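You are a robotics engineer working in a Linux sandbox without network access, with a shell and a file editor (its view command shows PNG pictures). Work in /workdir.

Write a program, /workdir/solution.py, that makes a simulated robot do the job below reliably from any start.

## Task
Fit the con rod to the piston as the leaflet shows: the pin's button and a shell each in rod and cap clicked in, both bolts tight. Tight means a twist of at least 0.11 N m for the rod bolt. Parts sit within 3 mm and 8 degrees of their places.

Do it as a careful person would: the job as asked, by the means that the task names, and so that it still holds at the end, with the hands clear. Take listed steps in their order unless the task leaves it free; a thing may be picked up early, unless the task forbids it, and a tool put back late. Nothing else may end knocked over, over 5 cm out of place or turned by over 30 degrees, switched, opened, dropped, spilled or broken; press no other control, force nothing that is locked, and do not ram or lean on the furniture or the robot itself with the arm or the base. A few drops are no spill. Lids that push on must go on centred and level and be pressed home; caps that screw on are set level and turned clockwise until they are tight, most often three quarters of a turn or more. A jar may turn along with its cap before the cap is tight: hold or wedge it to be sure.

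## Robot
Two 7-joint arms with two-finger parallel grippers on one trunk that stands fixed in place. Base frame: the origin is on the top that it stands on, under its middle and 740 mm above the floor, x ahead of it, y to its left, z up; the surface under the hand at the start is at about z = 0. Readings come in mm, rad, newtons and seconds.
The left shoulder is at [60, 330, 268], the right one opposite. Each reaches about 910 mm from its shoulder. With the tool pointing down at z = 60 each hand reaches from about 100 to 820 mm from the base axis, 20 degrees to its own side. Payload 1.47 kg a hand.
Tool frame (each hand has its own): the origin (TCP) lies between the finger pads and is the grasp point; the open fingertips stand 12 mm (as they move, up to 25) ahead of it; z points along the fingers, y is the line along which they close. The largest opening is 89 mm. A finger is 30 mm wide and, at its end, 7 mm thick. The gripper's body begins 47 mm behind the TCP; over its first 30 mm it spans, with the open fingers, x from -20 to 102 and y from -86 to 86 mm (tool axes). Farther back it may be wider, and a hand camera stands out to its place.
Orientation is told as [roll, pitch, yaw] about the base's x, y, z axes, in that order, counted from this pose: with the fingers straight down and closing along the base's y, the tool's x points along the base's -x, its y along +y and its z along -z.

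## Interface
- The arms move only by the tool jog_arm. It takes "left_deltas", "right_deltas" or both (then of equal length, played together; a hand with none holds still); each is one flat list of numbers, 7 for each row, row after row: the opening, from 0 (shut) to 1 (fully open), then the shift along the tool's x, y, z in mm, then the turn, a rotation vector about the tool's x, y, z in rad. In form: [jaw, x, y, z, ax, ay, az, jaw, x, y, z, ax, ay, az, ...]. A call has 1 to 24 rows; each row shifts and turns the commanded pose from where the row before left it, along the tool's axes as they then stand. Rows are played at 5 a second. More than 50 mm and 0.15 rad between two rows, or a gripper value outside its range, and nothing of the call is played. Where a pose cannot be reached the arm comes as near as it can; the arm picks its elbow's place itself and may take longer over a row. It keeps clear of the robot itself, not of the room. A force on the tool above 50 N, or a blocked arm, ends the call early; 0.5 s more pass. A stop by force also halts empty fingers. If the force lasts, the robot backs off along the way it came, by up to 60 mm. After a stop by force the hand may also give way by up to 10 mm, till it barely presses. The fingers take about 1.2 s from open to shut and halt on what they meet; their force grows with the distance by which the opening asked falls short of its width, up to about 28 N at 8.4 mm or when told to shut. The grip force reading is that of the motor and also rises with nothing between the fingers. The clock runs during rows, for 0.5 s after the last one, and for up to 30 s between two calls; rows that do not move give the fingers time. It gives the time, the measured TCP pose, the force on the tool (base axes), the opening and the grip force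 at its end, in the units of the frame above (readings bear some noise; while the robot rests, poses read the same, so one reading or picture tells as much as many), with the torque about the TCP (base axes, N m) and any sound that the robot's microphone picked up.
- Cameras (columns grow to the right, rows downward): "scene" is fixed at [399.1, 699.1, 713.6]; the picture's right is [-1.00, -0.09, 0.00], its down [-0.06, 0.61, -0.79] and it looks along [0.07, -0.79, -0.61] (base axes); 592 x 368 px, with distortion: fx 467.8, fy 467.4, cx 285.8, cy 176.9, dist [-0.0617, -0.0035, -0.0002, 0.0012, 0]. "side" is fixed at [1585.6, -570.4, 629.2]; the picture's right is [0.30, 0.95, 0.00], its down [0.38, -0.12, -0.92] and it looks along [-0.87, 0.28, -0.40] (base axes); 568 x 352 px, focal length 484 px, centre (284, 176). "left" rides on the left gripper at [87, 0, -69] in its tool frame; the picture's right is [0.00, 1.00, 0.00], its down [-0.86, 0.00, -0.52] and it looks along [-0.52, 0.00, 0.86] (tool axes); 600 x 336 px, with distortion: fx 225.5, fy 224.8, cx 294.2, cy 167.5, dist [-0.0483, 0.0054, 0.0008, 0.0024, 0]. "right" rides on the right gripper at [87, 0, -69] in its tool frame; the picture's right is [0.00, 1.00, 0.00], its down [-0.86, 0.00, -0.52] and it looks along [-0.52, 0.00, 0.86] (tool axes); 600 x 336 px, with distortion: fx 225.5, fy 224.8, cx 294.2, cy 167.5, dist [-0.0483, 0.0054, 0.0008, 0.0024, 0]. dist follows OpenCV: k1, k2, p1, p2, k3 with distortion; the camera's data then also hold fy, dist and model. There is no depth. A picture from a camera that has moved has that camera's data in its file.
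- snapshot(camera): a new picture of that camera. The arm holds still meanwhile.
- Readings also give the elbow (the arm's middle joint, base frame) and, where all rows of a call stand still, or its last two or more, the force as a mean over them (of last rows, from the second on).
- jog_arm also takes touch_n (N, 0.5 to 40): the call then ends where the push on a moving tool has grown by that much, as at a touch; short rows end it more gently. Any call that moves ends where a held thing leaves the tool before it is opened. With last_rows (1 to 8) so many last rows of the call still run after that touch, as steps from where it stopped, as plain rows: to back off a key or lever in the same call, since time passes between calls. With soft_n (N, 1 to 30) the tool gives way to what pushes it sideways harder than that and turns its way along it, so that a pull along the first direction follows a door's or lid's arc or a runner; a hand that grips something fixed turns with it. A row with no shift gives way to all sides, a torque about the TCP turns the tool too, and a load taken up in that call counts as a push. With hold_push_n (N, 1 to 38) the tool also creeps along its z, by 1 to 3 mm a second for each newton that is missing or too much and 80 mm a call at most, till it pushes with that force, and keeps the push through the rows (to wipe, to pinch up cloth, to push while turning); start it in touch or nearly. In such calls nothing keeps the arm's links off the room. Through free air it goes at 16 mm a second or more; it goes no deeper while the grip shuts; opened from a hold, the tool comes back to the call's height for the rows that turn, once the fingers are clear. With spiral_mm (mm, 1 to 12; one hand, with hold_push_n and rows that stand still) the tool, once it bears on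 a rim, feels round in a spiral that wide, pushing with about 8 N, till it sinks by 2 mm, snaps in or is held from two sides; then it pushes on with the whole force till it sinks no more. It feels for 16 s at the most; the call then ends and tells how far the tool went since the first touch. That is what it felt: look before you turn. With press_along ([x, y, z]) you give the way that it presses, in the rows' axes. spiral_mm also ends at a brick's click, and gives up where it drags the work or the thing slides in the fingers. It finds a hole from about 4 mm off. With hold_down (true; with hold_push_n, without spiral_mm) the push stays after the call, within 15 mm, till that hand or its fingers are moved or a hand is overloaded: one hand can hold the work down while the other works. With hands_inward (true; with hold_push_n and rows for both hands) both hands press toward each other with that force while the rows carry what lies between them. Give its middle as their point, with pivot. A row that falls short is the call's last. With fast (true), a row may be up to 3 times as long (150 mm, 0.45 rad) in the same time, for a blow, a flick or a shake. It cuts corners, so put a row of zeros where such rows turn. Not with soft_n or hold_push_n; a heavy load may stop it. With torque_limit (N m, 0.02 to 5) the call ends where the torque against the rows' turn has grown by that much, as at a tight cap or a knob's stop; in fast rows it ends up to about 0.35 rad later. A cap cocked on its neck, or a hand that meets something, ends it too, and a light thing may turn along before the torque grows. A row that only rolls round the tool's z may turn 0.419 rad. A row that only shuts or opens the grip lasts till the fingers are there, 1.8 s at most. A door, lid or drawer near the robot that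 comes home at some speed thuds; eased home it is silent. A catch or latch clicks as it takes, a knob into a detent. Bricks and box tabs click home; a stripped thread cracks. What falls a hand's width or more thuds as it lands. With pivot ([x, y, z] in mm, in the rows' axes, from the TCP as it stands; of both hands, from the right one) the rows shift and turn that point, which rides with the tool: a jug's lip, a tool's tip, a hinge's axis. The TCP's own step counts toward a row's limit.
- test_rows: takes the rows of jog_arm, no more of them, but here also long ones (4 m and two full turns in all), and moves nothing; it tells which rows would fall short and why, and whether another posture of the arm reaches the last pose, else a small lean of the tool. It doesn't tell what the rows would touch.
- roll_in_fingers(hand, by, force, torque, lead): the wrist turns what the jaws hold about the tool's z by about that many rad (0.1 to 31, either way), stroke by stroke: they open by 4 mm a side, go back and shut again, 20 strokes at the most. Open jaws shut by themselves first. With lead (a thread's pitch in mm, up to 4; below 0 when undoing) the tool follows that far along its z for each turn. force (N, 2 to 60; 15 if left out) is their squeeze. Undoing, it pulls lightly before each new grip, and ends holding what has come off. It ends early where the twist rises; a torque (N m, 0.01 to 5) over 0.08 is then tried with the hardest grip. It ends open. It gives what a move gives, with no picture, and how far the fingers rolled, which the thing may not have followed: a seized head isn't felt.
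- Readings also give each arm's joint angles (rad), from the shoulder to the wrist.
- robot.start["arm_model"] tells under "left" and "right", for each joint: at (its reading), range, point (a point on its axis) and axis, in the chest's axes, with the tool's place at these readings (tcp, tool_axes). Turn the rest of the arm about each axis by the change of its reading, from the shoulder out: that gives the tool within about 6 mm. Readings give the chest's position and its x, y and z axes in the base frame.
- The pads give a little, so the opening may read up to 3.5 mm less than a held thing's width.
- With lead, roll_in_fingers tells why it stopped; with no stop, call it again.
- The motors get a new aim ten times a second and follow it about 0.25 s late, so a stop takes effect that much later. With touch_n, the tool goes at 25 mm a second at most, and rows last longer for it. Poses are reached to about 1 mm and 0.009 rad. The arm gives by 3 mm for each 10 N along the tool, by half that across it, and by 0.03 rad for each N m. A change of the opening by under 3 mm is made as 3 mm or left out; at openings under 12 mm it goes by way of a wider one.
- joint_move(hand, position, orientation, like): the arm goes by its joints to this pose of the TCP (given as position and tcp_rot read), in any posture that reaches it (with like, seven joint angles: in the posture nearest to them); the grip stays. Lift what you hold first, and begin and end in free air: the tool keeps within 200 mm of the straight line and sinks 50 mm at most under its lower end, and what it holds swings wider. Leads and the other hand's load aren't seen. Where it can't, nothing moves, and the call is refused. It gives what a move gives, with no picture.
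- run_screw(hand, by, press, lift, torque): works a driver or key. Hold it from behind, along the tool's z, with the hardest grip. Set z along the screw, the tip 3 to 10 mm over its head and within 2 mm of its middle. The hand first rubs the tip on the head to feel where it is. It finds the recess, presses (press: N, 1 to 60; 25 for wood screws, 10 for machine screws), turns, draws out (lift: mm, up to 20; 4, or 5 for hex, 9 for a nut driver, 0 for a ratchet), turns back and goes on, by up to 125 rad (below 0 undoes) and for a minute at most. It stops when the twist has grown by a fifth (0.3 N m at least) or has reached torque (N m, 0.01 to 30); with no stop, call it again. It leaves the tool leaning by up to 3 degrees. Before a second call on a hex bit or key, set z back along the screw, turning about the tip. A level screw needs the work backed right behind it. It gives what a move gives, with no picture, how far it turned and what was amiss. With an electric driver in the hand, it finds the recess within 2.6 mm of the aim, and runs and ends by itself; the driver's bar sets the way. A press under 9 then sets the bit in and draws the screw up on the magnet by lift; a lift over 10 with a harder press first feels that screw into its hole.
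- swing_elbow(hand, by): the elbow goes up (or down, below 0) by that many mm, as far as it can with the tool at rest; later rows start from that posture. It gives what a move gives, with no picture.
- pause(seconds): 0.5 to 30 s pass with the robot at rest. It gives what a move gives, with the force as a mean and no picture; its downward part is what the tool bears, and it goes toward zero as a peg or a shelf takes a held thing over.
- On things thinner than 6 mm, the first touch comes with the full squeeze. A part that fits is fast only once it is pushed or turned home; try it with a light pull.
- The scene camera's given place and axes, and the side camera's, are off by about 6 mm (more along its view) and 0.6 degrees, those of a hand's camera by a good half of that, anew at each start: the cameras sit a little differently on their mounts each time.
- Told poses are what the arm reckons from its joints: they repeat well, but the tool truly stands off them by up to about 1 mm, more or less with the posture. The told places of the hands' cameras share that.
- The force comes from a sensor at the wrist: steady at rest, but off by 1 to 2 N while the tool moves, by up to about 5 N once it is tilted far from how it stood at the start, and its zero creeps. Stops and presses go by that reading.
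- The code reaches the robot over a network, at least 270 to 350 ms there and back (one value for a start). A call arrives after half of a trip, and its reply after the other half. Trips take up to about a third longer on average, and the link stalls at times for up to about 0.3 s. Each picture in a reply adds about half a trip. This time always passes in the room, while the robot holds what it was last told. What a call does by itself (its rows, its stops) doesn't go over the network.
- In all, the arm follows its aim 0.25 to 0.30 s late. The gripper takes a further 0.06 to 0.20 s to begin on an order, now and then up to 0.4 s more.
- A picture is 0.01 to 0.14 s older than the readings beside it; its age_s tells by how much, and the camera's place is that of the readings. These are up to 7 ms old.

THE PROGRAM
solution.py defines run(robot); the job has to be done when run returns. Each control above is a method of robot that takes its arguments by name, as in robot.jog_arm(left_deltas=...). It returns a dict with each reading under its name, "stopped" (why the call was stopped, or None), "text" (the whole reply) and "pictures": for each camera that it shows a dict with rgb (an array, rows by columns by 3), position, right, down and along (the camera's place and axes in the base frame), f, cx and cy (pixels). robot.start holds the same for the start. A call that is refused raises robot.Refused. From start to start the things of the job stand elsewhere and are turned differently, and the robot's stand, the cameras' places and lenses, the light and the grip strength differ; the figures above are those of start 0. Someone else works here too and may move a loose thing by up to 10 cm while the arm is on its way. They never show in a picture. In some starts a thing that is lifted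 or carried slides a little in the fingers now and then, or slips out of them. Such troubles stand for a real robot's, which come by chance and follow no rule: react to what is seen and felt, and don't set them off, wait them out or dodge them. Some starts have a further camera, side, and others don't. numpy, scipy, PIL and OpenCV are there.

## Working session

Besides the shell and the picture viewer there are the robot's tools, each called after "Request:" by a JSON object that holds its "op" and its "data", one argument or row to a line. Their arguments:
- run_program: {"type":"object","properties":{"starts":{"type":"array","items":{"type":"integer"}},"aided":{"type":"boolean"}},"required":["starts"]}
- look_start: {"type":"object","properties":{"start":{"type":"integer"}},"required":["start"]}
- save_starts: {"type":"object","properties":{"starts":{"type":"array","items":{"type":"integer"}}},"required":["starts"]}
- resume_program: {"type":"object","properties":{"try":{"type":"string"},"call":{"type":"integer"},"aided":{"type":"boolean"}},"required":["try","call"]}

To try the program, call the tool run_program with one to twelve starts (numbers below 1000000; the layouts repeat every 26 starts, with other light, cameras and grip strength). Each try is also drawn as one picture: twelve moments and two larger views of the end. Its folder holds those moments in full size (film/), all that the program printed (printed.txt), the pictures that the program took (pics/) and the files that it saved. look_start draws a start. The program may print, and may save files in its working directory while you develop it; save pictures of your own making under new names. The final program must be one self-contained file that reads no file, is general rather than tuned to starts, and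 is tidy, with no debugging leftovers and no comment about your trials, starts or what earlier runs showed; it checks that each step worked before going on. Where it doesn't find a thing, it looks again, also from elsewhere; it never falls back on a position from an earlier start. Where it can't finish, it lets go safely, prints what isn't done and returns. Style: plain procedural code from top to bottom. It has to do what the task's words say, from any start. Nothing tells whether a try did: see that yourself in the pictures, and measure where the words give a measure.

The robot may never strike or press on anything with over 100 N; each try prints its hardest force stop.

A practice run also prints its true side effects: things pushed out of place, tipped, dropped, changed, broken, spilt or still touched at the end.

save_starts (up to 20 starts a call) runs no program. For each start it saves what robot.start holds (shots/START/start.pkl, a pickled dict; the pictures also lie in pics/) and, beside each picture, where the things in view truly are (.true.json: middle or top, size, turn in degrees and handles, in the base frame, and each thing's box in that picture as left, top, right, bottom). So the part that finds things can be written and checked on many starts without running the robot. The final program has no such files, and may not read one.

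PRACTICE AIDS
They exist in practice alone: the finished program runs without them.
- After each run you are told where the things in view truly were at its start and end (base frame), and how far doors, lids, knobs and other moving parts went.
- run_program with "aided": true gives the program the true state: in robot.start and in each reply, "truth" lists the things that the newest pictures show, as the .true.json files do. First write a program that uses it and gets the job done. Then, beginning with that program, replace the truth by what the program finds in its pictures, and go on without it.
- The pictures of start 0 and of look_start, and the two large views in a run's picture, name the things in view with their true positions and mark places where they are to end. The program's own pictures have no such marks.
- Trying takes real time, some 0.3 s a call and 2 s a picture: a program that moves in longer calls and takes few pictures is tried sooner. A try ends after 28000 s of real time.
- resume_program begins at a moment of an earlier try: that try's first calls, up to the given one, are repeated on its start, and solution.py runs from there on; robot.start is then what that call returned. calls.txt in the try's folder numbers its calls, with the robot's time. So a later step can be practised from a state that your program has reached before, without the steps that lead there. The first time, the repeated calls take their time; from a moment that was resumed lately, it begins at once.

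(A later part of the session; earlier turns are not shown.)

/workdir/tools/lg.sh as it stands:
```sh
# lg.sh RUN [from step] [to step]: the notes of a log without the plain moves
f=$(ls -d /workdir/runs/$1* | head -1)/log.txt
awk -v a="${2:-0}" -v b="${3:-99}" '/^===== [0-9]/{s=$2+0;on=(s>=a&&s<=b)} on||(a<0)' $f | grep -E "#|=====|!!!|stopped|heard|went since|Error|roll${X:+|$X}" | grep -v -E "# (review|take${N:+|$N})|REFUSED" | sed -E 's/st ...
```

```bash
cd /workdir && cat src/58_grasp.py src/60_handle.py
```

```text
# ----------------------------------------------------------------------------------------------
# Choosing a hand and a hold
# ----------------------------------------------------------------------------------------------
def holds(point, closing, lead, depth, width, tilts, fits=True, cost=0.0, margin=8.0):
    """Ways to hold a part: dicts with its pose in the tool frame, and whether it can be fitted from there.

    The fingers close along `closing` on `width`, and come at `point` along `lead`, tilted about the closing
    axis. Their foremost edge or corner ends `depth` beyond that point. All this is in the part's frame.
    The tilts come in the order of preference."""
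    found = []
    for rank, tilt in enumerate(tilts):
        for side in SIDES:
            R = axes(rot(closing * rad(tilt)) @ lead, side * closing)
            way = lead @ R
            share = np.clip(way[0] / 0.35, -1, 1)
            corner = np.array([13 * share, 0, tip(width) - 2])
            ahead = 2 + 13 * abs(way[0]) * (1 - abs(share))
            tool = frame(np.asarray(point) + lead * (depth - ahead) - R @ corner, R)
            found.append({"part": inv(tool), "pad": corner - 5 * EZ, "width": width, "open": min(width + 2 * margin, FULL_GAP),
                          "fits": fits, "cost": cost + 0.25 * rank})
    return found


def spins(count):
    return [turn(EZ, a) for a in np.arange(count) * 2 * np.pi / count]


def rolled(found, angles):
    """The same holds further round a ring."""
    return [{**hold, "part": hold["part"] @ turn(EY, rad(angle)), "cost": hold["cost"] + abs(angle) / 20} for angle in angles for hold in found]


SHELL_HOLDS = (rolled(holds((0, 0, -25.1), EY, -EZ, -2.5, 22, (0,)), (0, 18, -18))
               + holds((0, 0, 0), EX, -EZ, 12, 50, (0, 20, -20, 38, -38), False, 0.3) + holds((0, 0, 0), EX, EZ, -2, 50, (0,), False, 0.3)
               + holds((0, 0, -8), EX, EY, 8, 50, (0,), False, 0.3))
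CAP_HOLDS = (rolled(holds((0, 0, 32.5), EY, -EZ, 12, 24, (0,)), (0, 15, -15)) + holds((32, 0, 0), EY, EZ, 16, 24, (0,), False)
             + holds((27, 0, 0), EY, EZ, 20, 24, (25, -25, 45, -45), False, 0.3) + holds((BOLT_SPAN + 2, 0, 17), EZ, EY, 9, 34, (0, 30, -30), False, 1))
HOLDS = {"rod": holds((0, 0, -78), EX, EY, 9.5, 26.5, (-30, -42, -18, -7), margin=5) + holds((0, 0, -55), EX, EY, 9.5, 29, (10, 28), False),
         "pin": holds((0, 4, 31.3), EX, -EZ, 15, 23.8, (65, 78, 50, 90)),
         "button": holds((0, 0, 20), EX, -EZ, 6.8, 23.8, (45, 58, 32, 75, 90)) + holds((0, 0, 0), EX, EZ, 8, 11, (0, 25), False)
         + holds((0, 0, 20), EX, -EZ, 8, 23.8, (0,), False),
         "dowel": holds((0, 0, 8), EX, -EZ, 6.5, 12, (0, 25, 45)),
         "copper shell": SHELL_HOLDS, "bright shell": SHELL_HOLDS, "cap": CAP_HOLDS, "lined cap": CAP_HOLDS,
         "bolt": holds((0, 0, 7), EX, -EY, 6, 16, (35, 22, 48, 10)) + holds((0, 0, 0), EX, -EY, 6, 16, (-15, -35), False)}
SPINS = {kind: spins(12 if kind in ("pin", "button", "dowel", "bolt") else 2) for kind in HOLDS}
SAME = {kind: SPINS[kind] + [UPSIDE_DOWN @ G for G in SPINS[kind] if kind in ("pin", "dowel")] for kind in HOLDS}

# The way of each part into its seat, in the seat's frame: from where it is aimed to where it is let go.
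SHELL_WAY = [shift(z=38), shift(z=2.7)]
WAYS = {"rod": [shift(0, -90, 45), shift(z=45), shift()], "pin": [shift(z=72), shift(z=21)], "button": [shift(z=20), shift(z=0.5)],
        "dowel": [shift(z=20), shift()], "copper shell": SHELL_WAY, "bright shell": SHELL_WAY, "lined cap": [shift(z=24), shift()],
        "bolt": [shift(z=58), shift(z=21)]}


def cover_balls(kind, X):
    """Balls that cover a part at the pose X."""
    cells, member = np.unique(np.round((POINTS[kind] - MIDDLE[kind]) / 18), axis=0, return_inverse=True)
    groups = [apply(X, POINTS[kind][member.ravel() == i]) for i in range(len(cells))]
    return np.array([[*group.mean(axis=0), norm(group - group.mean(axis=0), axis=1).max()] for group in groups])


def passage(poses, gaps, skip):
    """A cost for leading the gripper through the poses with these openings; infinite if it does not fit.

    The fingers may touch the obstacles that are named in skip."""
    stations = np.array(dense(poses, 12, 0.1))
    balls = np.concatenate([gripper_balls(gap) for gap in gaps])
    fingers = balls[:, 3] < 5
    near, low = tool_room(stations, balls[fingers], skip)
    if near.min() < 0.5 or low.min() < 0.8:
        return np.inf
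    own = distances(stations[:, None, :3, 3] + balls[:, :3] @ np.swapaxes(stations[:, :3, :3], 1, 2), sum(robot_obstacles().values(), []))
    wide = min(np.min(tool_room(stations, balls[~fingers])), np.min(own - balls[:, 3]) - 5)
    return 1.5 * max(1 - near.min() / 6, 0) ** 2 + 2.5 * max(1 - wide / 18, 0) ** 2 if wide > 1.5 else np.inf


def cheapest(options, hands=HANDS, toward=None):
    """The best of options (dicts with poses and a cost) with the hand for it and its postures, or None.

    The more often a step has failed, the more chance has a say, so that it is not tried the same way again."""
    best = None
    options = [{**option, "cost": option["cost"] + RANDOM.uniform(0, 0.6 * max(S["failures"] - 1, 0))} for option in options]
    for option in sorted(options, key=lambda o: o["cost"]):
        if option["cost"] + 0.3 >= (best["cost"] if best else np.inf):
            break
        for hand in hands:
            cost, q = course(hand, option["poses"], toward=toward)
            if len(q) and (not best or option["cost"] + cost[0] < best["cost"]):
                best = {**option, "cost": option["cost"] + cost[0], "postures": q, "hand": hand}
    return best


def pick_options(part, hold):
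    """Ways to take a part from the bench with a hold: the poses for a first look, for a second one and for the grasp."""
    found = []
    for G in SAME[part["kind"]]:
        grasp = part["T"] @ G @ inv(hold["part"])
        if grasp[2, 2] > -0.45 or abs(grasp[2, 1]) > 0.55:
            continue
        grasp = moved(grasp, max(1.5 - tool_room([grasp], gripper_balls(hold["width"])[:20])[1][0], 0) * EZ * (abs(grasp[2, 1]) < 0.2))
        for back, opening, extra in ((EZ, hold["open"], 0), (-grasp[:3, 2], hold["open"], 0.3), (EZ, hold["width"] + 7, 1)):
            poses = [moved(grasp, 50 * back + 60 * EZ), moved(grasp, 50 * back), grasp]
            cost = passage(poses, (opening, hold["width"]), [part["name"]])
            if cost < np.inf:
                found.append({"poses": poses, "hold": hold, "open": opening, "T": part["T"] @ G, "cost": cost + extra + 3 * abs(grasp[2, 1])})
            if cost < 0.5:
                break
    return found


def place_options(seat, turns, way, hold, skip):
    """Ways to lead what a hold has along its way into a seat: a pose further out, the poses of that way, and the retreat."""
    found = []
    for G in turns:
        poses = [seat @ G @ station @ inv(hold["part"]) for station in way]
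        if poses[0][2, 2] > 0.1:
            continue
        leave = poses[-1] @ shift(z=-55)
        cost = passage([poses[-1], leave], [hold["open"]], skip)
        for first in (moved(poses[0], 55 * EZ), poses[0] @ shift(z=-55)) if cost < np.inf else ():
            more = passage([first, *poses], [hold["width"]], skip)
            if more < np.inf:
                found.append({"poses": [first, *poses, leave], "hold": hold, "turn": G, "cost": max(cost, more)})
            if more < 0.5:
                break
    return found


def swaps(kind, giving):
    """The holds that the other hand can take while one has a part: (cost, number of the hold, its pose in the first tool's frame)."""
    own = np.concatenate([gripper_balls(gap) for gap in (giving["width"], giving["width"] + 8)])
    found = []
    for number, hold in enumerate(HOLDS[kind] if kind in ("pin", "button", "lined cap") else []):
        balls = np.concatenate([gripper_balls(gap) for gap in (hold["width"], hold["open"])])
        poses = np.array([giving["part"] @ G @ inv(hold["part"]) for G in SAME[kind]])
        poses = poses[poses[:, 2, 2] < 0.3]
        if len(poses):
            centres = poses[:, None, :3, 3] + balls[:, :3] @ np.swapaxes(poses[:, :3, :3], 1, 2)
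            room = np.min([apart(centres - back * poses[:, None, :3, 2], balls[:, 3], own) for back in (0, 12)], axis=0)
            found += [(4 + 2 * max(1 - r / 8, 0) ** 2 + 0.5 * (1 + T[2, 2]), number, T) for r, T in zip(room, poses) if r > 1.0]
    return found


def prospects(kind, seat, skip):
    """For each hand and hold, what it would cost to get a part from there into its seat, with two handovers at most,
    and the posture for that if it needs none."""
    found = {}
    for number, hold in enumerate(HOLDS[kind]):
        options = place_options(seat, SPINS[kind], WAYS[kind], hold, skip) if hold["fits"] else []
        for hand in HANDS:
            best = cheapest(options, [hand])
            found[hand, number] = (best["cost"] + hold["cost"], best["postures"][0]) if best else (np.inf, None)
    offers = [swaps(kind, hold) for hold in HOLDS[kind]]
    for _ in range(2):
        found = {(hand, number): min([found[hand, number]] + [(HOLDS[kind][number]["cost"] + cost + found[OTHER[hand], other][0], None)
                                                              for cost, other, _ in offers[number]], key=lambda entry: entry[0])
                 for hand, number in found}
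    return found


def plan_pick(part, onward):
    """The best way to take a part, given the prospects from there on."""
    best, options = None, {}
    for (hand, number), (later, toward) in sorted(onward.items(), key=lambda entry: entry[1][0]):
        if later + 0.5 >= (best["cost"] if best else np.inf):
            break
        if number not in options:
            options[number] = pick_options(part, HOLDS[part["kind"]][number])
        option = cheapest(options[number], [hand], toward)
        if option and (not best or option["cost"] + later < best["cost"]):
            best = {**option, "cost": option["cost"] + later, "later": later}
    return best


# ----------------------------------------------------------------------------------------------
# Taking, passing on and putting down
# ----------------------------------------------------------------------------------------------
def known(kind):
    """The loose part of this kind that was seen best, or None."""
    return max((part for part in S["loose"] if part["kind"] == kind), key=lambda part: part["score"], default=None)


def find(kind):
    """A loose part of this kind; if none is known, it is looked for where it was last, and then all over the bench."""
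    grid = [apply(S["F"], (u, v, 0)) for v in (-130, 40, 210) for u in (-110, 110, -330, 330, -520, 500)]
    last = S["last seen"].get(kind)
    if last is not None:
        grid = [last * [1, 1, 0] + 70 * heading(angle) for angle in (0, np.pi)] + sorted(grid, key=lambda spot: norm(spot - last))
    for spot in grid:
        if known(kind):
            break
        review(tour([spot], 300), spot, 260)
    if not known(kind):
        raise Hopeless(f"the {kind} is nowhere to be seen")
    S["last seen"][kind] = centre(known(kind))
    return known(kind)


def set_held(hand, kind, hold, X):
    S["held"][hand] = {**hold, "kind": kind, "meant": hold.get("meant", hold["part"]), "part": X, "balls": cover_balls(kind, X)}


def let_go(hand, opening):
    set_gap(hand, opening)
    S["held"].pop(hand, None)


def lie_in_fingers(views, held):
    """The pose of a held part in these views, which have the same tool pose, and whether it has slid."""
    tool, model = views[0]["tool"], SHAPES[held["kind"]]
    T, pad = tool @ held["part"], apply(tool, held["pad"])
    R = axes(pad - views[0]["camera"][:3, 3], tool[:3, 1])
    same, quality = fit(views, model, T, freedoms(pad, R, (0.4, 0.3, 0.15), (0.5, 0.8, 0.5)), search=False)
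    if quality > 0.55:
        return same, False
    depth = 1.0 if held["kind"] in ("rod", "cap", "lined cap", "copper shell", "bright shell") else 0.25
    other, better = max((fit(views, model, T, freedoms(pad, R, (slide, 0.3, slide * depth), (0.7, 2, 0.7))) for slide in (1.5, 4, 4)), key=lambda found: found[1])
    return (other, True) if better > max(quality + 0.08, 0.25) else (same, False)


def examine(hand):
    """Takes a picture and finds in it how the part lies in the fingers; gives the view, with the part as part of the gripper.

    A slide is believed only if it still shows together with a second picture, which has another background."""
    view, held, here = look(hand), S["held"][hand], commanded(hand)
    T, slid = lie_in_fingers([view], held)
    if slid:
        glide(hand, here @ shift(z=-25))
        T, slid = lie_in_fingers([view, {**look(hand), "camera": view["camera"], "gripper": view["gripper"]}], held)
        glide(hand, here)
    set_held(hand, held["kind"], held, inv(view["tool"]) @ T)
    view["gripper"] = view["gripper"] + placed(T, PRISMS[held["kind"]])
    return view


def nearest_pick(hand, part, option, stage):
    """The same pick for a part that was seen anew, from the pose at which the hand stands."""
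    options = sorted(pick_options(part, option["hold"]), key=lambda o: norm(o["poses"][stage] - option["poses"][stage]) + 10 * o["cost"]
                     + 200 * gap_between(o["poses"][2], option["poses"][2])[1]) if part else []
    if not options or np.any(np.greater(gap_between(options[0]["poses"][stage], pose(hand)), (25, 0.35))):
        raise Trouble("the part is not where it was")
    if not len(course(hand, [pose(hand)] + options[0]["poses"][1:], joints(hand))[0]):
        raise Trouble("the part is out of this posture's reach")
    return options[0]


def update(part):
    set_loose([part if other["name"] == part["name"] else other for other in S["loose"]])
    return next(other for other in S["loose"] if other["T"] is part["T"])


def take(part, option):
    """Looks at a part twice on the way down, grips it and lifts it."""
    kind, hand, hold = part["kind"], take_up(option), option["hold"]
    set_gap(hand, option["open"])
    views = [look(hand)]
    review(views, centre(part), 130)
    part = min((p for p in S["loose"] if p["kind"] == kind), key=lambda p: norm(centre(p) - centre(part)), default=None)
    part = part and update(identify(views, part) or part)
    option = nearest_pick(hand, part, option, 0)
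    glide(hand, option["poses"][1])
    views.append(read_bench(look(hand)))
    still = judge(views[1:], part)
    if still and (still["score"] < 0.12 or norm(centre(still) - centre(part)) > 5):
        review(views[1:], centre(part), 130)
        glide(hand, option["poses"][0])
        raise Trouble(f"the {kind} is not where it was")
    part = update(identify(views, part) or part)
    option = nearest_pick(hand, part, option, 1)
    above, near, grasp = option["poses"]
    if abs(reading(hand, "finger_gap") - option["open"]) > 3:
        set_gap(hand, option["open"])
    glide(hand, near)
    line(hand, blend(near, grasp, 0.7), grasp, step=4, touch_n=5)
    if gap_between(pose(hand), grasp)[0] > 3 or abs(set_gap(hand, 0) - hold["width"] + 1) > 5:
        set_gap(hand, option["open"])
        line(hand, near, above)
        set_loose([p for p in S["loose"] if p["name"] != part["name"]])
        lose(kind, centre(part))
        raise Trouble(f"the fingers did not get hold of the {kind}")
    X = inv(pose(hand)) @ option["T"]
    set_held(hand, kind, hold, moved(X, (hold["part"][1, 3] - X[1, 3]) * EY))
    set_loose([p for p in S["loose"] if p["name"] != part["name"]])
    glide(hand, moved(grasp, 12 * EZ), near, above, step=12)
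    examine(hand)


def put_down(hand, onward=None):
    """Lays what a hand holds on a free spot of the bench, from which it can be taken to its seat if that is asked."""
    held, kind = S["held"][hand], S["held"][hand]["kind"]
    spots = [apply(S["F"], (u, v, 0)) for u in np.arange(-420, 421, 70) for v in np.arange(-170, 250, 70)]
    spots = [spot for spot in spots if distances(np.array([spot + 10 * EZ, spot + 90 * EZ]), obstacles()).min() > SIZE[kind] + 55]
    spots.sort(key=lambda spot: norm(spot - (360, 0, 0)) + 0.5 * norm(spot - S["F"][:3, 3]))
    best = None
    rests = [rest for rest, (lying, _, _) in enumerate(RESTS[kind]) if apply(lying, POINTS[kind])[:, 2].min() < 3]
    for rest in sorted(rests, key=lambda rest: RESTS[kind][rest][2]):
        for count, spot in enumerate(spots[:8]):
            for angle in rad(np.arange(0, 360, 60)):
                T = turn(EZ, angle) @ RESTS[kind][rest][0]
                part = {"kind": kind, "rest": rest, "name": "", "score": 0.3, "T": moved(T, (spot - apply(T, MIDDLE[kind])) * [1, 1, 0])}
                option = cheapest(pick_options(part, held), [hand])
                again = option and (plan_pick(part, onward) if onward else {"cost": 0.0})
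                if again and (not best or option["cost"] + again["cost"] < best[0]):
                    best = option["cost"] + again["cost"], option, part
            if best and best[0] < 2 + 1.5 * count:
                break
        if best:
            break
    else:
        raise Hopeless(f"there is no way to put the {kind} down")
    _, option, part = best
    go(hand, option["postures"]) if OTHER[hand] in S["held"] else take_up(option)
    examine(hand)
    above, near, grasp = (T @ held["part"] @ inv(S["held"][hand]["part"]) for T in option["poses"])
    line(hand, near, moved(grasp, -4 * EZ), step=4, touch_n=4)
    let_go(hand, option["open"])
    glide(hand, moved(pose(hand), near[:3, 3] - grasp[:3, 3]), above)
    set_loose(S["loose"] + [part])


def hand_over(giver, hold, relative):
    """Passes a part in mid-air to the other hand, which takes it at this pose in the giver's tool frame."""
    taker, held = OTHER[giver], S["held"][giver]
    inward = {hand: unit((0.25, -np.sign(SHOULDER[hand][1]), -0.5)) for hand in HANDS}
    attitudes = Rotation.random(1500, RANDOM).as_matrix()
    attitudes = attitudes[np.argsort(-attitudes[:, :, 2] @ inward[giver] - attitudes @ relative[:3, 2] @ inward[taker])[:40]]
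    spots = sorted(((x, y, z) for x in (350, 480) for y in (-130, 0, 130) for z in (260, 380)),
                   key=lambda spot: spot[2] + abs(spot[1]) + 3 * max(200 - norm(spot[:2] - S["F"][:2, 3]), 0))
    best = None
    for count, (R, spot) in enumerate((R, spot) for spot in spots for R in attitudes):
        if best and best[0] < 1 + count / 40:
            break
        giving, taking = [frame(spot, R), frame(spot, R) @ shift(z=-70)], [frame(spot, R) @ relative @ shift(z=z) for z in (-75, 0)]
        cost = passage(giving, [held["open"]], ()) + passage(taking, [hold["open"]], ())
        first, mine = course(giver, giving) if cost < np.inf else ([], [])
        second, theirs = course(taker, taking, other=arm_cover(giver, mine[0])[:len(ARM_BALLS)]) if len(mine) else ([], [])
        if len(theirs) and (not best or cost + first[0] + second[0] < best[0]):
            best = cost + first[0] + second[0], mine, theirs
    if not best:
        raise Trouble("the hands found no place to meet")
    take_up({"hand": giver, "postures": best[1]})
    examine(giver)
    set_gap(taker, hold["open"])
    go(taker, best[2])
    kind, G = held["kind"], inv(held["part"]) @ relative @ hold["part"]
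    T = pose(giver) @ S["held"][giver]["part"]
    for back in (75, 35):
        glide(taker, T @ G @ inv(hold["part"]) @ shift(z=-back))
        seen, quality = fit([look(taker)], SHAPES[kind], T, freedoms(apply(T, MIDDLE[kind]), np.eye(3), (1.2, 1.2, 1.2), (1, 1, 1)))
        T = seen if quality > 0.25 else T
    grasp = T @ G @ inv(hold["part"])
    glide(taker, grasp @ shift(z=-25))
    line(taker, grasp, step=4, touch_n=5)
    if gap_between(pose(taker), grasp)[0] > 3 or abs(set_gap(taker, 0) - hold["width"] + 1) > 5:
        set_gap(taker, hold["open"])
        line(taker, grasp @ shift(z=-90))
        raise Trouble(f"the {taker} hand did not get hold of the {kind}")
    set_held(taker, kind, hold, inv(pose(taker)) @ T @ G)
    let_go(giver, held["width"] + 8)
    glide(giver, commanded(giver) @ shift(z=-70), step=12)
    park(giver)
    examine(taker)


def fetch(kind, seat, skip):
    """Gets a part into a hand that can lead it into its seat, and gives the way to do that."""
    onward = prospects(kind, seat, skip)
    for _ in range(6):
        hand = next(iter(S["held"]), None)
        if not hand:
            part = find(kind)
            option = plan_pick(part, onward)
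            if not option or option["cost"] - option["later"] > 4.5:
                aside = plan_pick(part, {(hand, number): (HOLDS[kind][number]["cost"], None) for hand, number in onward})
                option = aside if aside and (not option or aside["cost"] + 4.5 < option["cost"] - option["later"]) else option
            if not option:
                raise Hopeless(f"the {kind} lies where no hand can take it")
            take(part, option)
            continue
        held = S["held"][hand]
        slide = held["part"] @ inv(held["meant"])
        good = held["fits"] and norm(apply(slide, held["pad"]) - held["pad"]) < 6 and norm(rotvec(slide[:3, :3])) < 0.35
        direct = cheapest(place_options(seat, SPINS[kind], WAYS[kind], held, skip), [hand]) if good else None
        cost, number, relative = min(((c + onward[OTHER[hand], n][0], n, T) for c, n, T in swaps(kind, held)), key=lambda o: o[0], default=(np.inf,) * 3)
        if direct and direct["cost"] < cost + 1:
            return direct
        if cost < np.inf:
            hand_over(hand, HOLDS[kind][number], relative)
        else:
            put_down(hand, onward)
    raise Trouble(f"the {kind} did not come into a good hold")
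```

```bash
cd /workdir && cat dev.py; sh tools/lg.sh 028_start0 9 99 | tail -30
```

```text
# ---------------- development helpers (not part of the final program)
import time,pickle,os,traceback
np.set_printoptions(precision=2,suppress=True,linewidth=170)
def slim(v): return {**{k:x for k,x in v.items() if k not in ('light','slants','rgb','free','green','shade','foreign')},'rgb':v['rgb'].astype(np.uint8)}
def dump(tag,views=()):
    pickle.dump(dict(views=[slim(v) for v in views],S={k:x for k,x in S.items() if k not in ('robot','reply')},reply={k:x for k,x in S['reply'].items() if k!='pictures'}),open(tag+'.pkl','wb'))
def T2vec(T): return np.r_[T[:3,3],np.degrees(rotvec(T[:3,:3]))]
class Logged:
    def __init__(s,robot): s.r=robot; s.start=robot.start; s.Refused=robot.Refused; s.f=open('log.txt','w'); s.n=0; s.t=time.time()
    def __getattr__(s,name):
        def f(**k):
            short={a[:(1 if 'deltas' in a else 4)]:(len(b)//7 if 'deltas' in a else np.round(b,2).tolist() if isinstance(b,list) else b) for a,b in k.items() if a not in('position','orientation','like','hand')}
            h=k.get('hand') or k.get('camera') or ('left' if 'left_deltas' in k else 'right'); s.n+=1
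            try: r=getattr(s.r,name)(**k)
            except s.Refused as e: s.n-=1; note('  ',name,short,'REFUSED',str(e)[:40],joints(h),np.array(k.get('like',0))*MIRROR[h],np.array(k.get('position',0)).round()); raise
            if name=='snapshot': note(s.n,name,h); LAST['truth']=r.get('truth'); return r
            extra=[l for l in r['text'].split('\n') if not l.startswith(('clock','left_','right_','chest','left joints','right joints','stopped'))]
            note(s.n,name[:5],h[0],short or '',r[h+'_position'],'f',r[h+'_contact_force'],'g',r[h+'_finger_gap'],(r['stopped'] or '').replace('the force on the tool changed by as much as was asked; the commanded pose now lies on the row','touch|').split('|')[0][:150],extra or '',('dq %.2f'%np.abs(np.array(r[h+'_joint angles'])-k['like']).max() if 'like' in k else ''))
            return r
        return f
import re
def note(*a): print(re.sub(r'np.float64|array|[\'(){},]','',' '.join(map(str,a))).replace('  ',' '),file=LOG[0].f,flush=True)
LOG=[]; LAST={}
def logged(robot): LOG.append(Logged(robot)); return LOG[0]
_align=align
def align(sights,search):
    amount,q=_align(sights,search); LAST['all']=LAST.get('all',[])+[([(v,m,displaced(T,amount@w),c) for v,m,T,w,c in sights],q)]; return amount,q
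def overlay(tag,sights):
    v=sights[-1][0]; px=[seen_edges(v,m,T,c)[1] for w,m,T,c in sights if w is v]
    a=np.concatenate(px) if len(sights)==1 or tag!='refresh' else px[-1]
    if not len(a): a=np.array([[200,100],[400,300]])
    lo,hi=np.maximum(a.min(0)-25,0).astype(int),(a.max(0)+25).astype(int); k=min(4,420/(hi-lo).max())
    im=cv2.resize((255*(v['rgb'][lo[1]:hi[1],lo[0]:hi[0],::-1]/255.)**.65).astype(np.uint8),None,fx=k,fy=k,interpolation=cv2.INTER_CUBIC)
    for i,p in enumerate(px):
        for x,y in (p-lo+.5)*k: cv2.circle(im,(int(x),int(y)),0,[(0,0,255),(0,255,255),(255,0,255),(255,255,0)][i%4],-1)
    os.makedirs('dbg',exist_ok=True); cv2.imwrite('dbg/%03d_%s.png'%(LOG[0].n,tag),im)
def watch(name,show):
    f=globals()[name]
    def g(*a,**k):
        LAST['all']=[]; t=time.time(); before=dict(S.get('held',{})); r=f(*a,**k); qs=LAST['all']
        txt=show(r,before,*a)
        if txt is not None:
            note('   #',name,txt,np.array([q for _,q in qs[-4:]]) if name in DRAW else '','%.0fs'%(time.time()-t) if time.time()-t>3 else '')
            if name in DRAW and qs: overlay(name,max(qs[-4:] if name=='refresh' else qs[-1:],key=lambda e:e[1])[0] if name not in('examine','identify') else [(a[0][-1],SHAPES[r['kind']],r['T'],a[0][-1]['gripper'])] if name=='identify' else [(r,SHAPES[S['held'][a[0]]['kind']],r['tool']@S['held'][a[0]]['part'],gripper_prisms(a[0]))])
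        return r
    globals()[name]=g
DRAW=('examine','refresh','insert_and_look','identify')
def _n(o): return o and (o['hand'],[i for k in HOLDS for i,h in enumerate(HOLDS[k]) if h is o['hold']][:1],round(o['cost'],1))
NAMES={'rod':'con rod','pin':'gudgeon pin','button':'pin button','dowel':'ring dowel','copper shell':'copper bearing shell','bright shell':'bright bearing shell','cap':'rod cap','lined cap':'rod cap','bolt':'rod bolt'}
def versus(kind,T,R):
    ts=[t for t in (LAST.get('truth') or []) if t['name']==NAMES[kind]]
    if not ts: return 'TRUE?'
    c=apply(T,MIDDLE[kind]); t=min(ts,key=lambda t:norm(t['centre']-c)); tilt=np.degrees(np.arccos(min(abs(T[2,2]),1)))
    return 'TRUE',((t['centre']-c)@R).round(1),'tilt %d/%.0f'%(t['tilt'],tilt)
watch('examine',lambda r,b,h:(S['held'][h]['kind'],(T2vec(S['held'][h]['part']@inv(b[h]['part'])@frame(b[h]['pad']))-np.r_[b[h]['pad'],0,0,0]).round(1),versus(S['held'][h]['kind'],LAST['tool']@S['held'][h]['part'],pose(h)[:3,:3])))
watch('refresh',lambda r,b,v:(apply(r,v['tool'][:3,3])-v['tool'][:3,3],{n[:3]:T2vec(inv(S['F'])@fitted(n)).round(1).tolist() for n in ('piston','rod','lined cap') if n in S['fitted']}))
watch('insert_and_look',lambda r,b,k,seat,*a:(k,T2vec(inv(seat())@fitted(k)).round(1),versus(k,fitted(k),seat()[:3,:3])))
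watch('identify',lambda r,b,vs,p:r and (r['kind'],r['rest'],round(r['score'],2),centre(r).round(),(centre(r)-centre(p)).round(1),versus(r['kind'],r['T'],np.eye(3))))
watch('review',lambda r,b,*a:[(p['kind'][:3]+str(p['rest']),int(100*p['score'])) for p in S['loose']])
watch('fetch',lambda r,b,*a:(r['hand'],round(r['cost'],1),r['poses'][1][:3,2]))
watch('take',lambda r,b,p,o:(p['kind'],_n(o)))
watch('press',lambda r,b,k,*a:(k,round(r,1)))
watch('insert',lambda r,b,k,s:(k,(inv(s())@r[1])[:3,3].round(1)))
watch('put_down',lambda r,b,*a:'');watch('hand_over',lambda r,b,*a:'')
VIEWS=[]
_look=look
def look(hand):
    v=_look(hand); LAST['tool']=v['tool']; LAST['tools']=LAST.get('tools',[])[-3:]+[v['tool']]; m=slim(v); m['rgb']=cv2.imencode('.png',m['rgb'])[1]
    os.makedirs('views',exist_ok=True); pickle.dump(dict(view=m,truth=LAST.get('truth'),S={k:x for k,x in S.items() if k not in ('robot','reply')},reply={k:x for k,x in S['reply'].items() if k!='pictures'}),open('views/%03d.pkl'%LOG[0].n,'wb')); return v
_do_step=do_step
def do_step(name,*a):
    i=[s[0] for s in STEPS].index(name); dump('step%d'%i); note('=====',i,name,'call',LOG[0].n,'%.0fs'%(time.time()-LOG[0].t)); _do_step(name,*a)
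_print=print
def print(*a,**k):
    if not k and LOG: note('!!!',*a)
    _print(*a,**k)
_run=run
def run(robot):
    robot=logged(robot)
    try: (resume(robot) if RESUME else _run(robot))
    except Exception: note(traceback.format_exc()); raise
    finally: note('===== end %.0fs'%(time.time()-LOG[0].t)); dump('end')
RESUME=None
def resume(robot):
    d,i,j=RESUME; S.update(pickle.loads(bytes.fromhex(STATE))); S.update(robot=robot,reply=robot.start)
    for step in STEPS[i:j]: do_step(*step)
===== 9 the second bolt call 369 491s
 # identify bolt 0 0.45 [286 -65 7.] [ 0 -0.1 -0.1] TRUE [-0.4 0.8 -0.6] tilt 85/85 [0.62 0.66] 
 # identify bolt 0 0.45 [286 -65 6.] [ 0.1 -0.1 -0.2] TRUE [-0.5 0.9 -0.4] tilt 85/85 [0.57 0.6 0.57 0.6 ] 
 # examine bolt [-0.2 0 -0.2 -0.1 0.6 -0.1] TRUE [ 1 -0.2 -0.4] tilt 85/84 [0.5 0.49 0.5 0.5 ] 
 # fetch right 0.4 [ 0.58 -0.57 -0.58] 13s
 # examine bolt [-0.2 0.1 -0.1 -0.1 -0.6 -0.2] TRUE [ 0.7 -0.4 -0.8] tilt 1/1 [0.33 0.33 0.33 0.32] 
 # refresh [ 0.25 -0.22 0.2 ] [0.59 0.59] 
 # insert bolt [-0.5 -0.2 21.7] 27s
 # refresh [-0.03 -0.02 0.34] [0.57 0.57] 
402 r r: 5 touc: 4 [358.0 -159.3 274.0] f [0.3 -1.1 0.7] g 0.0 row 3 touch 
 # press bolt 7.7 11s
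===== 10 tightening the first bolt call 403 529s
 # refresh [ 0.4 -0.36 -0 ] [0.55 0.55] 
412 roll_ r by: 20 forc: 15 torq: 0.16 lead: 1.25 [404.2 -208.1 261.2] f [0.0 -1.2 -0.1] g 22.1 [fingers rolled: 19.897 strokes: 7] 
415 roll_ r by: 20 forc: 15 torq: 0.16 lead: 1.25 [405.3 -208.2 257.1] f [-0.4 -1.2 -0.2] g 24.8 [fingers rolled: 15.359 strokes: 6] 
418 roll_ r by: 20 forc: 15 torq: 0.16 lead: 1.25 [405.6 -207.5 256.6] f [0.0 -1.5 -0.3] g 22.1 the twist at the wrist rose to the torque asked for [f
!!! Stopped: no hand gets to the bolt to press it Not done: tightening the first bolt tightening the second bolt
===== end 663s
```

```bash
cd /workdir && for s in 1 5 6; do echo START $s; W=140 X="jog_a.*g [0-9]\.[0-9] " sh tools/lg.sh 028_start$s 6 6 | head -24; done; grep -h -B3 "left the fingers" runs/028_start*/log.txt | grep -v "pause" | cut -c1-170
```

```text
START 1
===== 6 the shell in the cap call 296 388s
 # identify bright shell 0 0.68 [ 641 -179 12.] [-0 -0 -0.] TRUE [0.2 0.4 0.7] tilt 0/0 [0.79 0.79] 
 # identify bright shell 0 0.65 [ 641 -179 13.] [ 0.2 -0 0.8] TRUE [-0 0.4 -0.1] tilt 0/0 [0.76 0.76] 
 # examine bright shell [ 0.3 -0.1 0.4 0 0.4 -0.1] TRUE [-0.5 0.2 -0.2] tilt 0/0 [0.65] 
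 # examine bright shell [-0.2 0.2 2.4 -0 -0.3 -0.5] TRUE [-0.2 -0.4 -0.5] tilt 0/0 [0.34 0.66 0.64 0.64] 4s
314 r r: 5 touc: 4 [276.0 62.5 29.6] f [-0.4 -0.5 1.2] g 21.9 row 5 touch 
 # put_down 13s
 # identify bright shell 0 0.75 [278 65 13.] [0 0.1 0.1] TRUE [ 0.4 -0.4 -0.8] tilt 11/9 [0.89 0.89] 
 # identify bright shell 0 0.54 [278 65 13.] [0.4 0 0.4] TRUE [ 0 -0.4 -1.2] tilt 11/9 [0.68 0.7 ] 
 # examine bright shell [ 0.3 0 0.3 0.1 -1.3 -0.1] TRUE [-1 0.9 -0.2] tilt 11/10 [0.58] 
 # examine bright shell [-0 0.1 0 0.1 -0.1 -0.3] TRUE [-1.2 -0.4 0.5] tilt 1/0 [0.61] 
330 r r: 5 touc: 4 [275.3 62.6 29.5] f [-0.1 -0.6 1.0] g 21.9 row 5 touch 
 # put_down 9s
 # identify bright shell 0 0.58 [278 66 13.] [0.1 0.1 0.2] TRUE [-1.8 -3.4 -0.8] tilt 11/0 [0.71 0.72] 
 # identify bright shell 0 0.62 [276 64 13.] [-1.3 -2.8 0.2] TRUE [-0.5 -0.6 -1 ] tilt 11/10 [0.55 0.76] 
 # examine bright shell [ 0.3 -0 0.4 -0 -0.7 0.1] TRUE [-0.8 -0.2 0.9] tilt 12/11 [0.56] 
 # examine bright shell [-0 -0.1 0 0 -0.1 0.2] TRUE [-1.2 0.4 0.4] tilt 1/0 [0.59] 
346 r r: 24 touc: 4 [275.1 63.1 120.0] f [0.0 -0.2 0.1] g 0.0 row 5 the held thing left the tool; the commanded pose is now the measured one
!!! the shell in the cap: the bright shell has left the fingers; trying again
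 # identify bright shell 0 0.54 [277 67 13.] [0 0.1 0.2] TRUE [-1.9 -3.7 -1 ] tilt 11/0 [0.68 0.69] 
 # identify bright shell 0 0.56 [276 64 13.] [-1.2 -2.7 -0.1] TRUE [-0.7 -1 -0.8] tilt 11/9 [0.52 0.69] 
370 r r: 11 [277.1 65.6 73.6] f [-0.5 -0.5 0.6] g 0.0 row 5 the held thing left the tool; the commanded pose is now the measured one 
!!! the shell in the cap: the bright shell has left the fingers; trying again
 # identify bright shell 1 0.26 [246 74 11.] [ 0 -0 0.1] TRUE [ 0.2 0.6 -0.1] tilt 90/90 [0.22 0.21 0.84 0.84] 
START 5
===== 6 the shell in the cap call 274 360s
 # identify bright shell 0 0.62 [514 -90 12.] [ 0 -0 -0.1] TRUE [0.3 0.7 0.9] tilt 0/0 [0.76 0.75] 
 # identify bright shell 0 0.59 [514 -90 12.] [-0 0.1 -0.3] TRUE [0.3 0.6 1.2] tilt 0/0 [0.73 0.75] 
 # examine bright shell [-0.1 0.1 -0.1 -0 -0.1 -0.1] TRUE [ 0.7 0.7 -0.4] tilt 0/0 [0.76] 
 # fetch right 0.9 [ 0.01 -0 -1 ] 11s
288 joint r [423.7 -270.2 257.4] f [-0.1 -0.6 0.3] g 0.0 stopped the held thing left the tool; the commanded pose is now the measured one [h
!!! the shell in the cap: the bright shell has left the fingers; trying again
 # identify bright shell 0 0.53 [ 600 -424 13.] [ 0 0.2 -0.5] TRUE [-0.1 0.1 -1.1] tilt 11/11 [0.71 0.72] 
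 # identify bright shell 0 0.49 [ 600 -424 12.] [ 0 0.1 -0.7] TRUE [-0.1 0 -0.3] tilt 11/11 [0.68 0.69] 
 # examine bright shell [-0.2 -0 -0.2 -0.1 0.7 0.2] TRUE [-0.1 -0.6 -0.4] tilt 11/11 [0.65] 
 # examine bright shell [-0.1 0 0 -0 0.5 0.1] TRUE [-0.7 -0.7 0.1] tilt 1/1 [0.72] 
314 r r: 5 touc: 4 [452.5 -14.6 35.7] f [0.0 -0.3 0.7] g 50.0 row 5 touch [hardest press of base trunk or arm so far: 44 N stops so far: 1] 
 # put_down 10s
 # identify bright shell 0 0.55 [449 -14 11.] [ 0 0 -0.] TRUE [0.7 0.5 0.6] tilt 11/9 [0.65 0.65] 
 # identify bright shell 0 0.51 [449 -14 11.] [-0.2 0.2 -0.4] TRUE [0.8 0.3 1.1] tilt 11/9 [0.6 0.65] 
 # examine bright shell [ 0 0 -0 0 1.3 0 ] TRUE [ 1.7 -0.2 -1.2] tilt 11/10 [0.61] 
 # fetch right 0.7 [-0.02 -0 -1 ] 37s
 # examine bright shell [ 0.4 0.1 0.9 -0.3 1.3 -0.1] TRUE [ 0.9 0.1 -0.9] tilt 2/1 [0.42 0.53 0.53 0.53] 3s
338 r r: 13 touc: 4 [345.6 -321.0 41.1] f [0.0 0.2 1.1] g 22.0 row 13 touch [hardest press of base trunk or arm so far: 44 N stops so far: 1
 # insert bright shell [0.4 0.4 0.8] 52s
341 r r: 2 [347.1 -321.6 96.1] f [0.1 0.2 0.2] g 0.0 [hardest press of base trunk or arm so far: 44 N stops so far: 1] 
348 r r: 5 touc: 12 [345.2 -321.0 55.3] f [-0.2 0.0 0.3] g 0.0 [hardest press of base trunk or arm so far: 44 N stops so far: 1] 
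349 r r: 2 touc: 30 [345.1 -320.5 49.9] f [0.0 0.3 0.4] g 0.0 [hardest press of base trunk or arm so far: 44 N stops so far: 1] 
350 r r: 14 touc: 30 [345.6 -320.1 41.7] f [-0.9 0.3 3.9] g 0.0 row 8 touch [heard: snap hardest press of base trunk or arm so far: 44 N sto
START 6
===== 6 the shell in the cap call 243 330s
 # identify bright shell 0 0.63 [ 637 -203 12.] [-0 0 -0.1] TRUE [ 0.4 -0.7 0.7] tilt 0/0 [0.77 0.77] 
 # identify bright shell 0 0.6 [ 637 -203 12.] [ 0.3 0.2 -0.6] TRUE [ 0 -0.9 1.3] tilt 0/0 [0.74 0.75] 
 # examine bright shell [-0.4 0 -0.4 -0.1 -0.2 -0.1] TRUE [ 0.4 0.5 -1 ] tilt 0/1 [0.79] 
 # examine bright shell [-0.5 0.1 3.9 -0.1 0.5 -0.1] TRUE [ 0.3 -0.2 -0.9] tilt 1/1 [0.28 0.68 0.69 0.69] 3s
264 r r: 5 touc: 4 [374.2 64.4 30.2] f [-0.4 -0.2 0.1] g 22.0 row 5 touch 
 # put_down 12s
 # identify bright shell 0 0.6 [373 64 13.] [-0.1 0 -0.1] TRUE [-0.5 -0.4 -0.8] tilt 11/11 [0.71 0.71] 
 # identify bright shell 0 0.58 [372 64 13.] [-0.1 0 -0.1] TRUE [-0.5 -0.5 -0.7] tilt 11/11 [0.68 0.68] 
 # examine bright shell [ 0.2 -0.1 0.3 0 -0 -0 ] TRUE [ 0.8 -0.2 -0.7] tilt 11/11 [0.76] 
 # examine bright shell [-0 -0 0 0 0.1 0 ] TRUE [0.2 0.2 0.2] tilt 0/0 [0.68] 
279 r r: 24 touc: 4 [374.1 63.6 74.7] f [0.1 -0.3 -0.2] g 0.0 row 17 the held thing left the tool; the commanded pose is now the measured on
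!!! the shell in the cap: the bright shell has left the fingers; trying again
 # identify bright shell 0 0.58 [371 64 11.] [ 0 -0 -0.1] TRUE [ 1 -0.4 0.9] tilt 11/10 [0.68 0.71] 
 # identify bright shell 0 0.55 [371 64 11.] [-0 -0.2 -0.4] TRUE [ 1 -0.2 1.4] tilt 11/10 [0.65 0.67] 
 # examine bright shell [-0.2 0 -0.2 0 0.6 -0.1] TRUE [ 2.9 0.2 -1 ] tilt 11/10 [0.72] 
 # fetch right 0.4 [-0.01 0 -1 ] 26s
 # examine bright shell [ 0 0 -0 -0.1 0 -0.1] TRUE [ 1.9 0.2 -1.6] tilt 1/0 [0.6] 
 # insert bright shell [0.4 0.4 0.8] 40s
326 r r: 2 [508.0 -602.6 94.8] f [0.1 -0.2 -0.3] g 0.0 
333 r r: 5 touc: 12 [507.3 -602.2 55.7] f [0.1 -0.1 0.0] g 0.0 
334 r r: 1 [507.2 -602.2 55.6] f [0.2 0.0 -0.1] g 0.0 
335 r r: 1 [507.5 -600.7 55.6] f [0.2 -0.1 -0.1] g 0.0 
336 r r: 2 touc: 30 [507.2 -600.9 49.3] f [-0.1 -0.1 -0.2] g 0.0 
131 joint r [652.2 -716.1 255.8] f [-0.1 -0.4 0.4] g 24.0  dq 0.02
132 joint r [679.7 -441.5 182.1] f [-0.2 -0.4 0.5] g 0.0 stopped right hand: the held thing left the tool; the commanded pose is now the measured one [heard: thud] dq 0.0
!!! the pins button: the button has left the fingers; trying again
--
  # examine bright shell [-0. -0.1 0.  0. -0.1 0.2] TRUE [-1.2 0.4 0.4] tilt 1/0 [0.59] 
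346 jog_a r r: 24 touc: 4 [275.1 63.1 120.0] f [0.0 -0.2 0.1] g 0.0 stopped in row 5 right hand: the held thing left the tool; the commanded pose is now the measured one 
!!! the shell in the cap: the bright shell has left the fingers; trying again
--
369 jog_a r r: 2 [276.7 66.0 28.6] f [-0.2 0.0 0.8] g 21.9  
370 jog_a r r: 11 [277.1 65.6 73.6] f [-0.5 -0.5 0.6] g 0.0 stopped in row 5 right hand: the held thing left the tool; the commanded pose is now the measured one 
!!! the shell in the cap: the bright shell has left the fingers; trying again
--
68 joint r [663.1 -318.2 200.4] f [-0.6 -0.8 -3.8] g 26.5  dq 0.00
69 joint r [643.9 -330.1 238.5] f [-0.4 -1.3 2.9] g 0.0 stopped right hand: the held thing left the tool; the commanded pose is now the measured one [heard: thud] dq 0.45
!!! the rod in the piston: the rod has left the fingers; trying again
--
  # fetch right 0.3 [ 0. 0. -1.] 11s
252 joint r [489.6 -369.1 234.4] f [-0.6 1.0 1.6] g 0.0 stopped right hand: the held thing left the tool; the commanded pose is now the measured one [heard: thud stops so
!!! the shell in the rod: the copper shell has left the fingers; trying again
--
53 jog_a r r: 2 [641.6 -225.5 31.1] f [0.2 0.0 0.7] g 26.4 [hardest press of base trunk or arm so far: 44 N stops so far: 1] 
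54 jog_a r r: 10 [641.4 -225.6 140.7] f [-0.2 0.0 0.1] g 0.0 stopped in row 10 right hand: the held thing left the tool; the commanded pose is now the measured one [heard
!!! the rod in the piston: the rod has left the fingers; trying again
--
287 joint r [478.8 -206.4 254.6] f [0.0 0.0 0.0] g 22.0 [hardest press of base trunk or arm so far: 44 N stops so far: 1] dq 0.03
288 joint r [423.7 -270.2 257.4] f [-0.1 -0.6 0.3] g 0.0 stopped right hand: the held thing left the tool; the commanded pose is now the measured one [heard: thud hardest
!!! the shell in the cap: the bright shell has left the fingers; trying again
--
  # examine bright shell [-0. -0.  0.  0.  0.1 0. ] TRUE [0.2 0.2 0.2] tilt 0/0 [0.68] 
279 jog_a r r: 24 touc: 4 [374.1 63.6 74.7] f [0.1 -0.3 -0.2] g 0.0 stopped in row 17 right hand: the held thing left the tool; the commanded pose is now the measured one
!!! the shell in the cap: the bright shell has left the fingers; trying again
```

```bash
cd /workdir && for s in 3 5 6; do echo START $s; grep -n -m1 -B4 -A3 "stops so far" runs/028_start$s/log.txt | cut -c1-220; done; W=160 sh tools/lg.sh 028_start1 6 6 | tail -8;  tail -3 runs/028_start1/log.txt | cut -c1-200
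```

```text
START 3
161-129 jog_a r r: 5 touc: 12 [513.2 -193.1 53.4] f [-0.7 0.0 -0.6] g 0.0  
162-130 jog_a r r: 1 [513.1 -194.5 53.6] f [-0.2 -0.2 -0.5] g 0.0  
163-131 jog_a r r: 1 [513.0 -193.2 54.6] f [-0.6 -0.4 -0.5] g 0.0  
164-132 jog_a r r: 7 touc: 8 [500.6 -205.4 54.9] f [1.5 3.8 -0.4] g 0.0  
165:133 jog_a r r: 7 touc: 8 [492.9 -212.5 55.2] f [-0.8 1.1 1.3] g 0.0 stopped in row 5 right hand: the force on the tool passed its limit at 50 N the readings are from after the stop; the commanded pose is now the me [
166-134 jog_a r r: 9 [514.0 -192.7 108.6] f [-0.6 0.3 -0.1] g 0.0 [stops so far: 1 the hardest at 50 N] 
167-  # press pin 1.1 11s
168-===== 2 the pins button call 134 210s
START 5
11-11 joint r [403.2 -182.1 600.9] f [-0.2 -0.1 -0.1] g 14.4  dq 0.03
12-12 joint r [330.4 -86.9 853.3] f [-0.4 -0.2 0.7] g 14.4  dq 0.04
13-13 joint r [415.9 -212.4 743.7] f [-0.2 0.3 0.1] g 14.4  dq 0.01
14-14 joint r [416.7 -369.9 633.7] f [0.0 -0.1 -0.2] g 14.4  dq 0.01
15:15 joint r [385.1 -439.7 578.2] f [-0.1 -0.3 -0.1] g 14.4 stopped right hand: the arm was blocked; the commanded pose is now the measured one [the right forearm leant on something up to 46 N hardest press of base trun
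16-!!! a view is left out: the right arm was stopped on its way stopped right hand: the arm was blocked; the commanded pose is now the measured one
17-16 joint l [352.0 373.8 479.1] f [-0.5 0.0 0.3] g 13.6 [hardest press of base trunk or arm so far: 44 N stops so far: 1] dq 0.01
18-17 joint l [60.8 589.4 437.6] f [-0.1 0.0 0.1] g 13.6 [hardest press of base trunk or arm so far: 44 N stops so far: 1] dq 0.14
START 6
430-333 jog_a r r: 5 touc: 12 [507.3 -602.2 55.7] f [0.1 -0.1 0.0] g 0.0  
431-334 jog_a r r: 1 [507.2 -602.2 55.6] f [0.2 0.0 -0.1] g 0.0  
432-335 jog_a r r: 1 [507.5 -600.7 55.6] f [0.2 -0.1 -0.1] g 0.0  
433-336 jog_a r r: 2 touc: 30 [507.2 -600.9 49.3] f [-0.1 -0.1 -0.2] g 0.0  
434:337 jog_a r r: 14 touc: 30 [510.6 -602.5 41.6] f [-1.3 0.7 3.1] g 0.0 stopped in row 10 right hand: the force on the tool passed its limit at 50 N the readings are from after the stop; the commanded pose is now the m
435-338 jog_a r r: 8 [506.6 -601.7 108.9] f [-0.1 0.0 -0.1] g 0.0 [stops so far: 1 the hardest at 50 N] 
436-339 jog_a r r: 1 [506.5 -602.9 111.3] f [0.0 0.1 -0.5] g 0.0 [stops so far: 1 the hardest at 50 N] 
437-  # press bright shell 0.3 10s
 # identify bright shell 1 0.26 [246 74 11.] [ 0 -0 0.1] TRUE [ 0.2 0.6 -0.1] tilt 90/90 [0.22 0.21 0.84 0.84] 
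 # identify bright shell 1 0.23 [246 75 11.] [0.2 0.2 0.2] TRUE [-0 0.4 -0.3] tilt 90/90 [0.19 0.21 0.83 0.83] 
 # examine bright shell [ 0.3 -0 0.4 -0 -0.3 -0 ] TRUE [-0.4 0 0.1] tilt 90/90 [0.77] 
!!! Stopped: there is no way to put the bright shell down Not done: the shell in the cap the cap on the rod the first bolt the second bolt tightening the first 
 # examine bright shell [ 0 -0 0 0 -0 0.] TRUE [-0.4 0 -0.2] tilt 90/90 [0.67] 
395 r r: 5 touc: 4 [279.9 65.8 26.3] f [-0.4 -0.4 0.8] g 50.0 row 5 touch 
 # put_down 12s
===== end 492s
400 joint r [397.3 -360.2 376.2] f [-0.6 -0.9 0.7] g 65.6  dq 0.02
401 joint r [188.5 -555.5 438.3] f [0.0 -0.6 0.6] g 65.6  dq 0.05
===== end 492s
```

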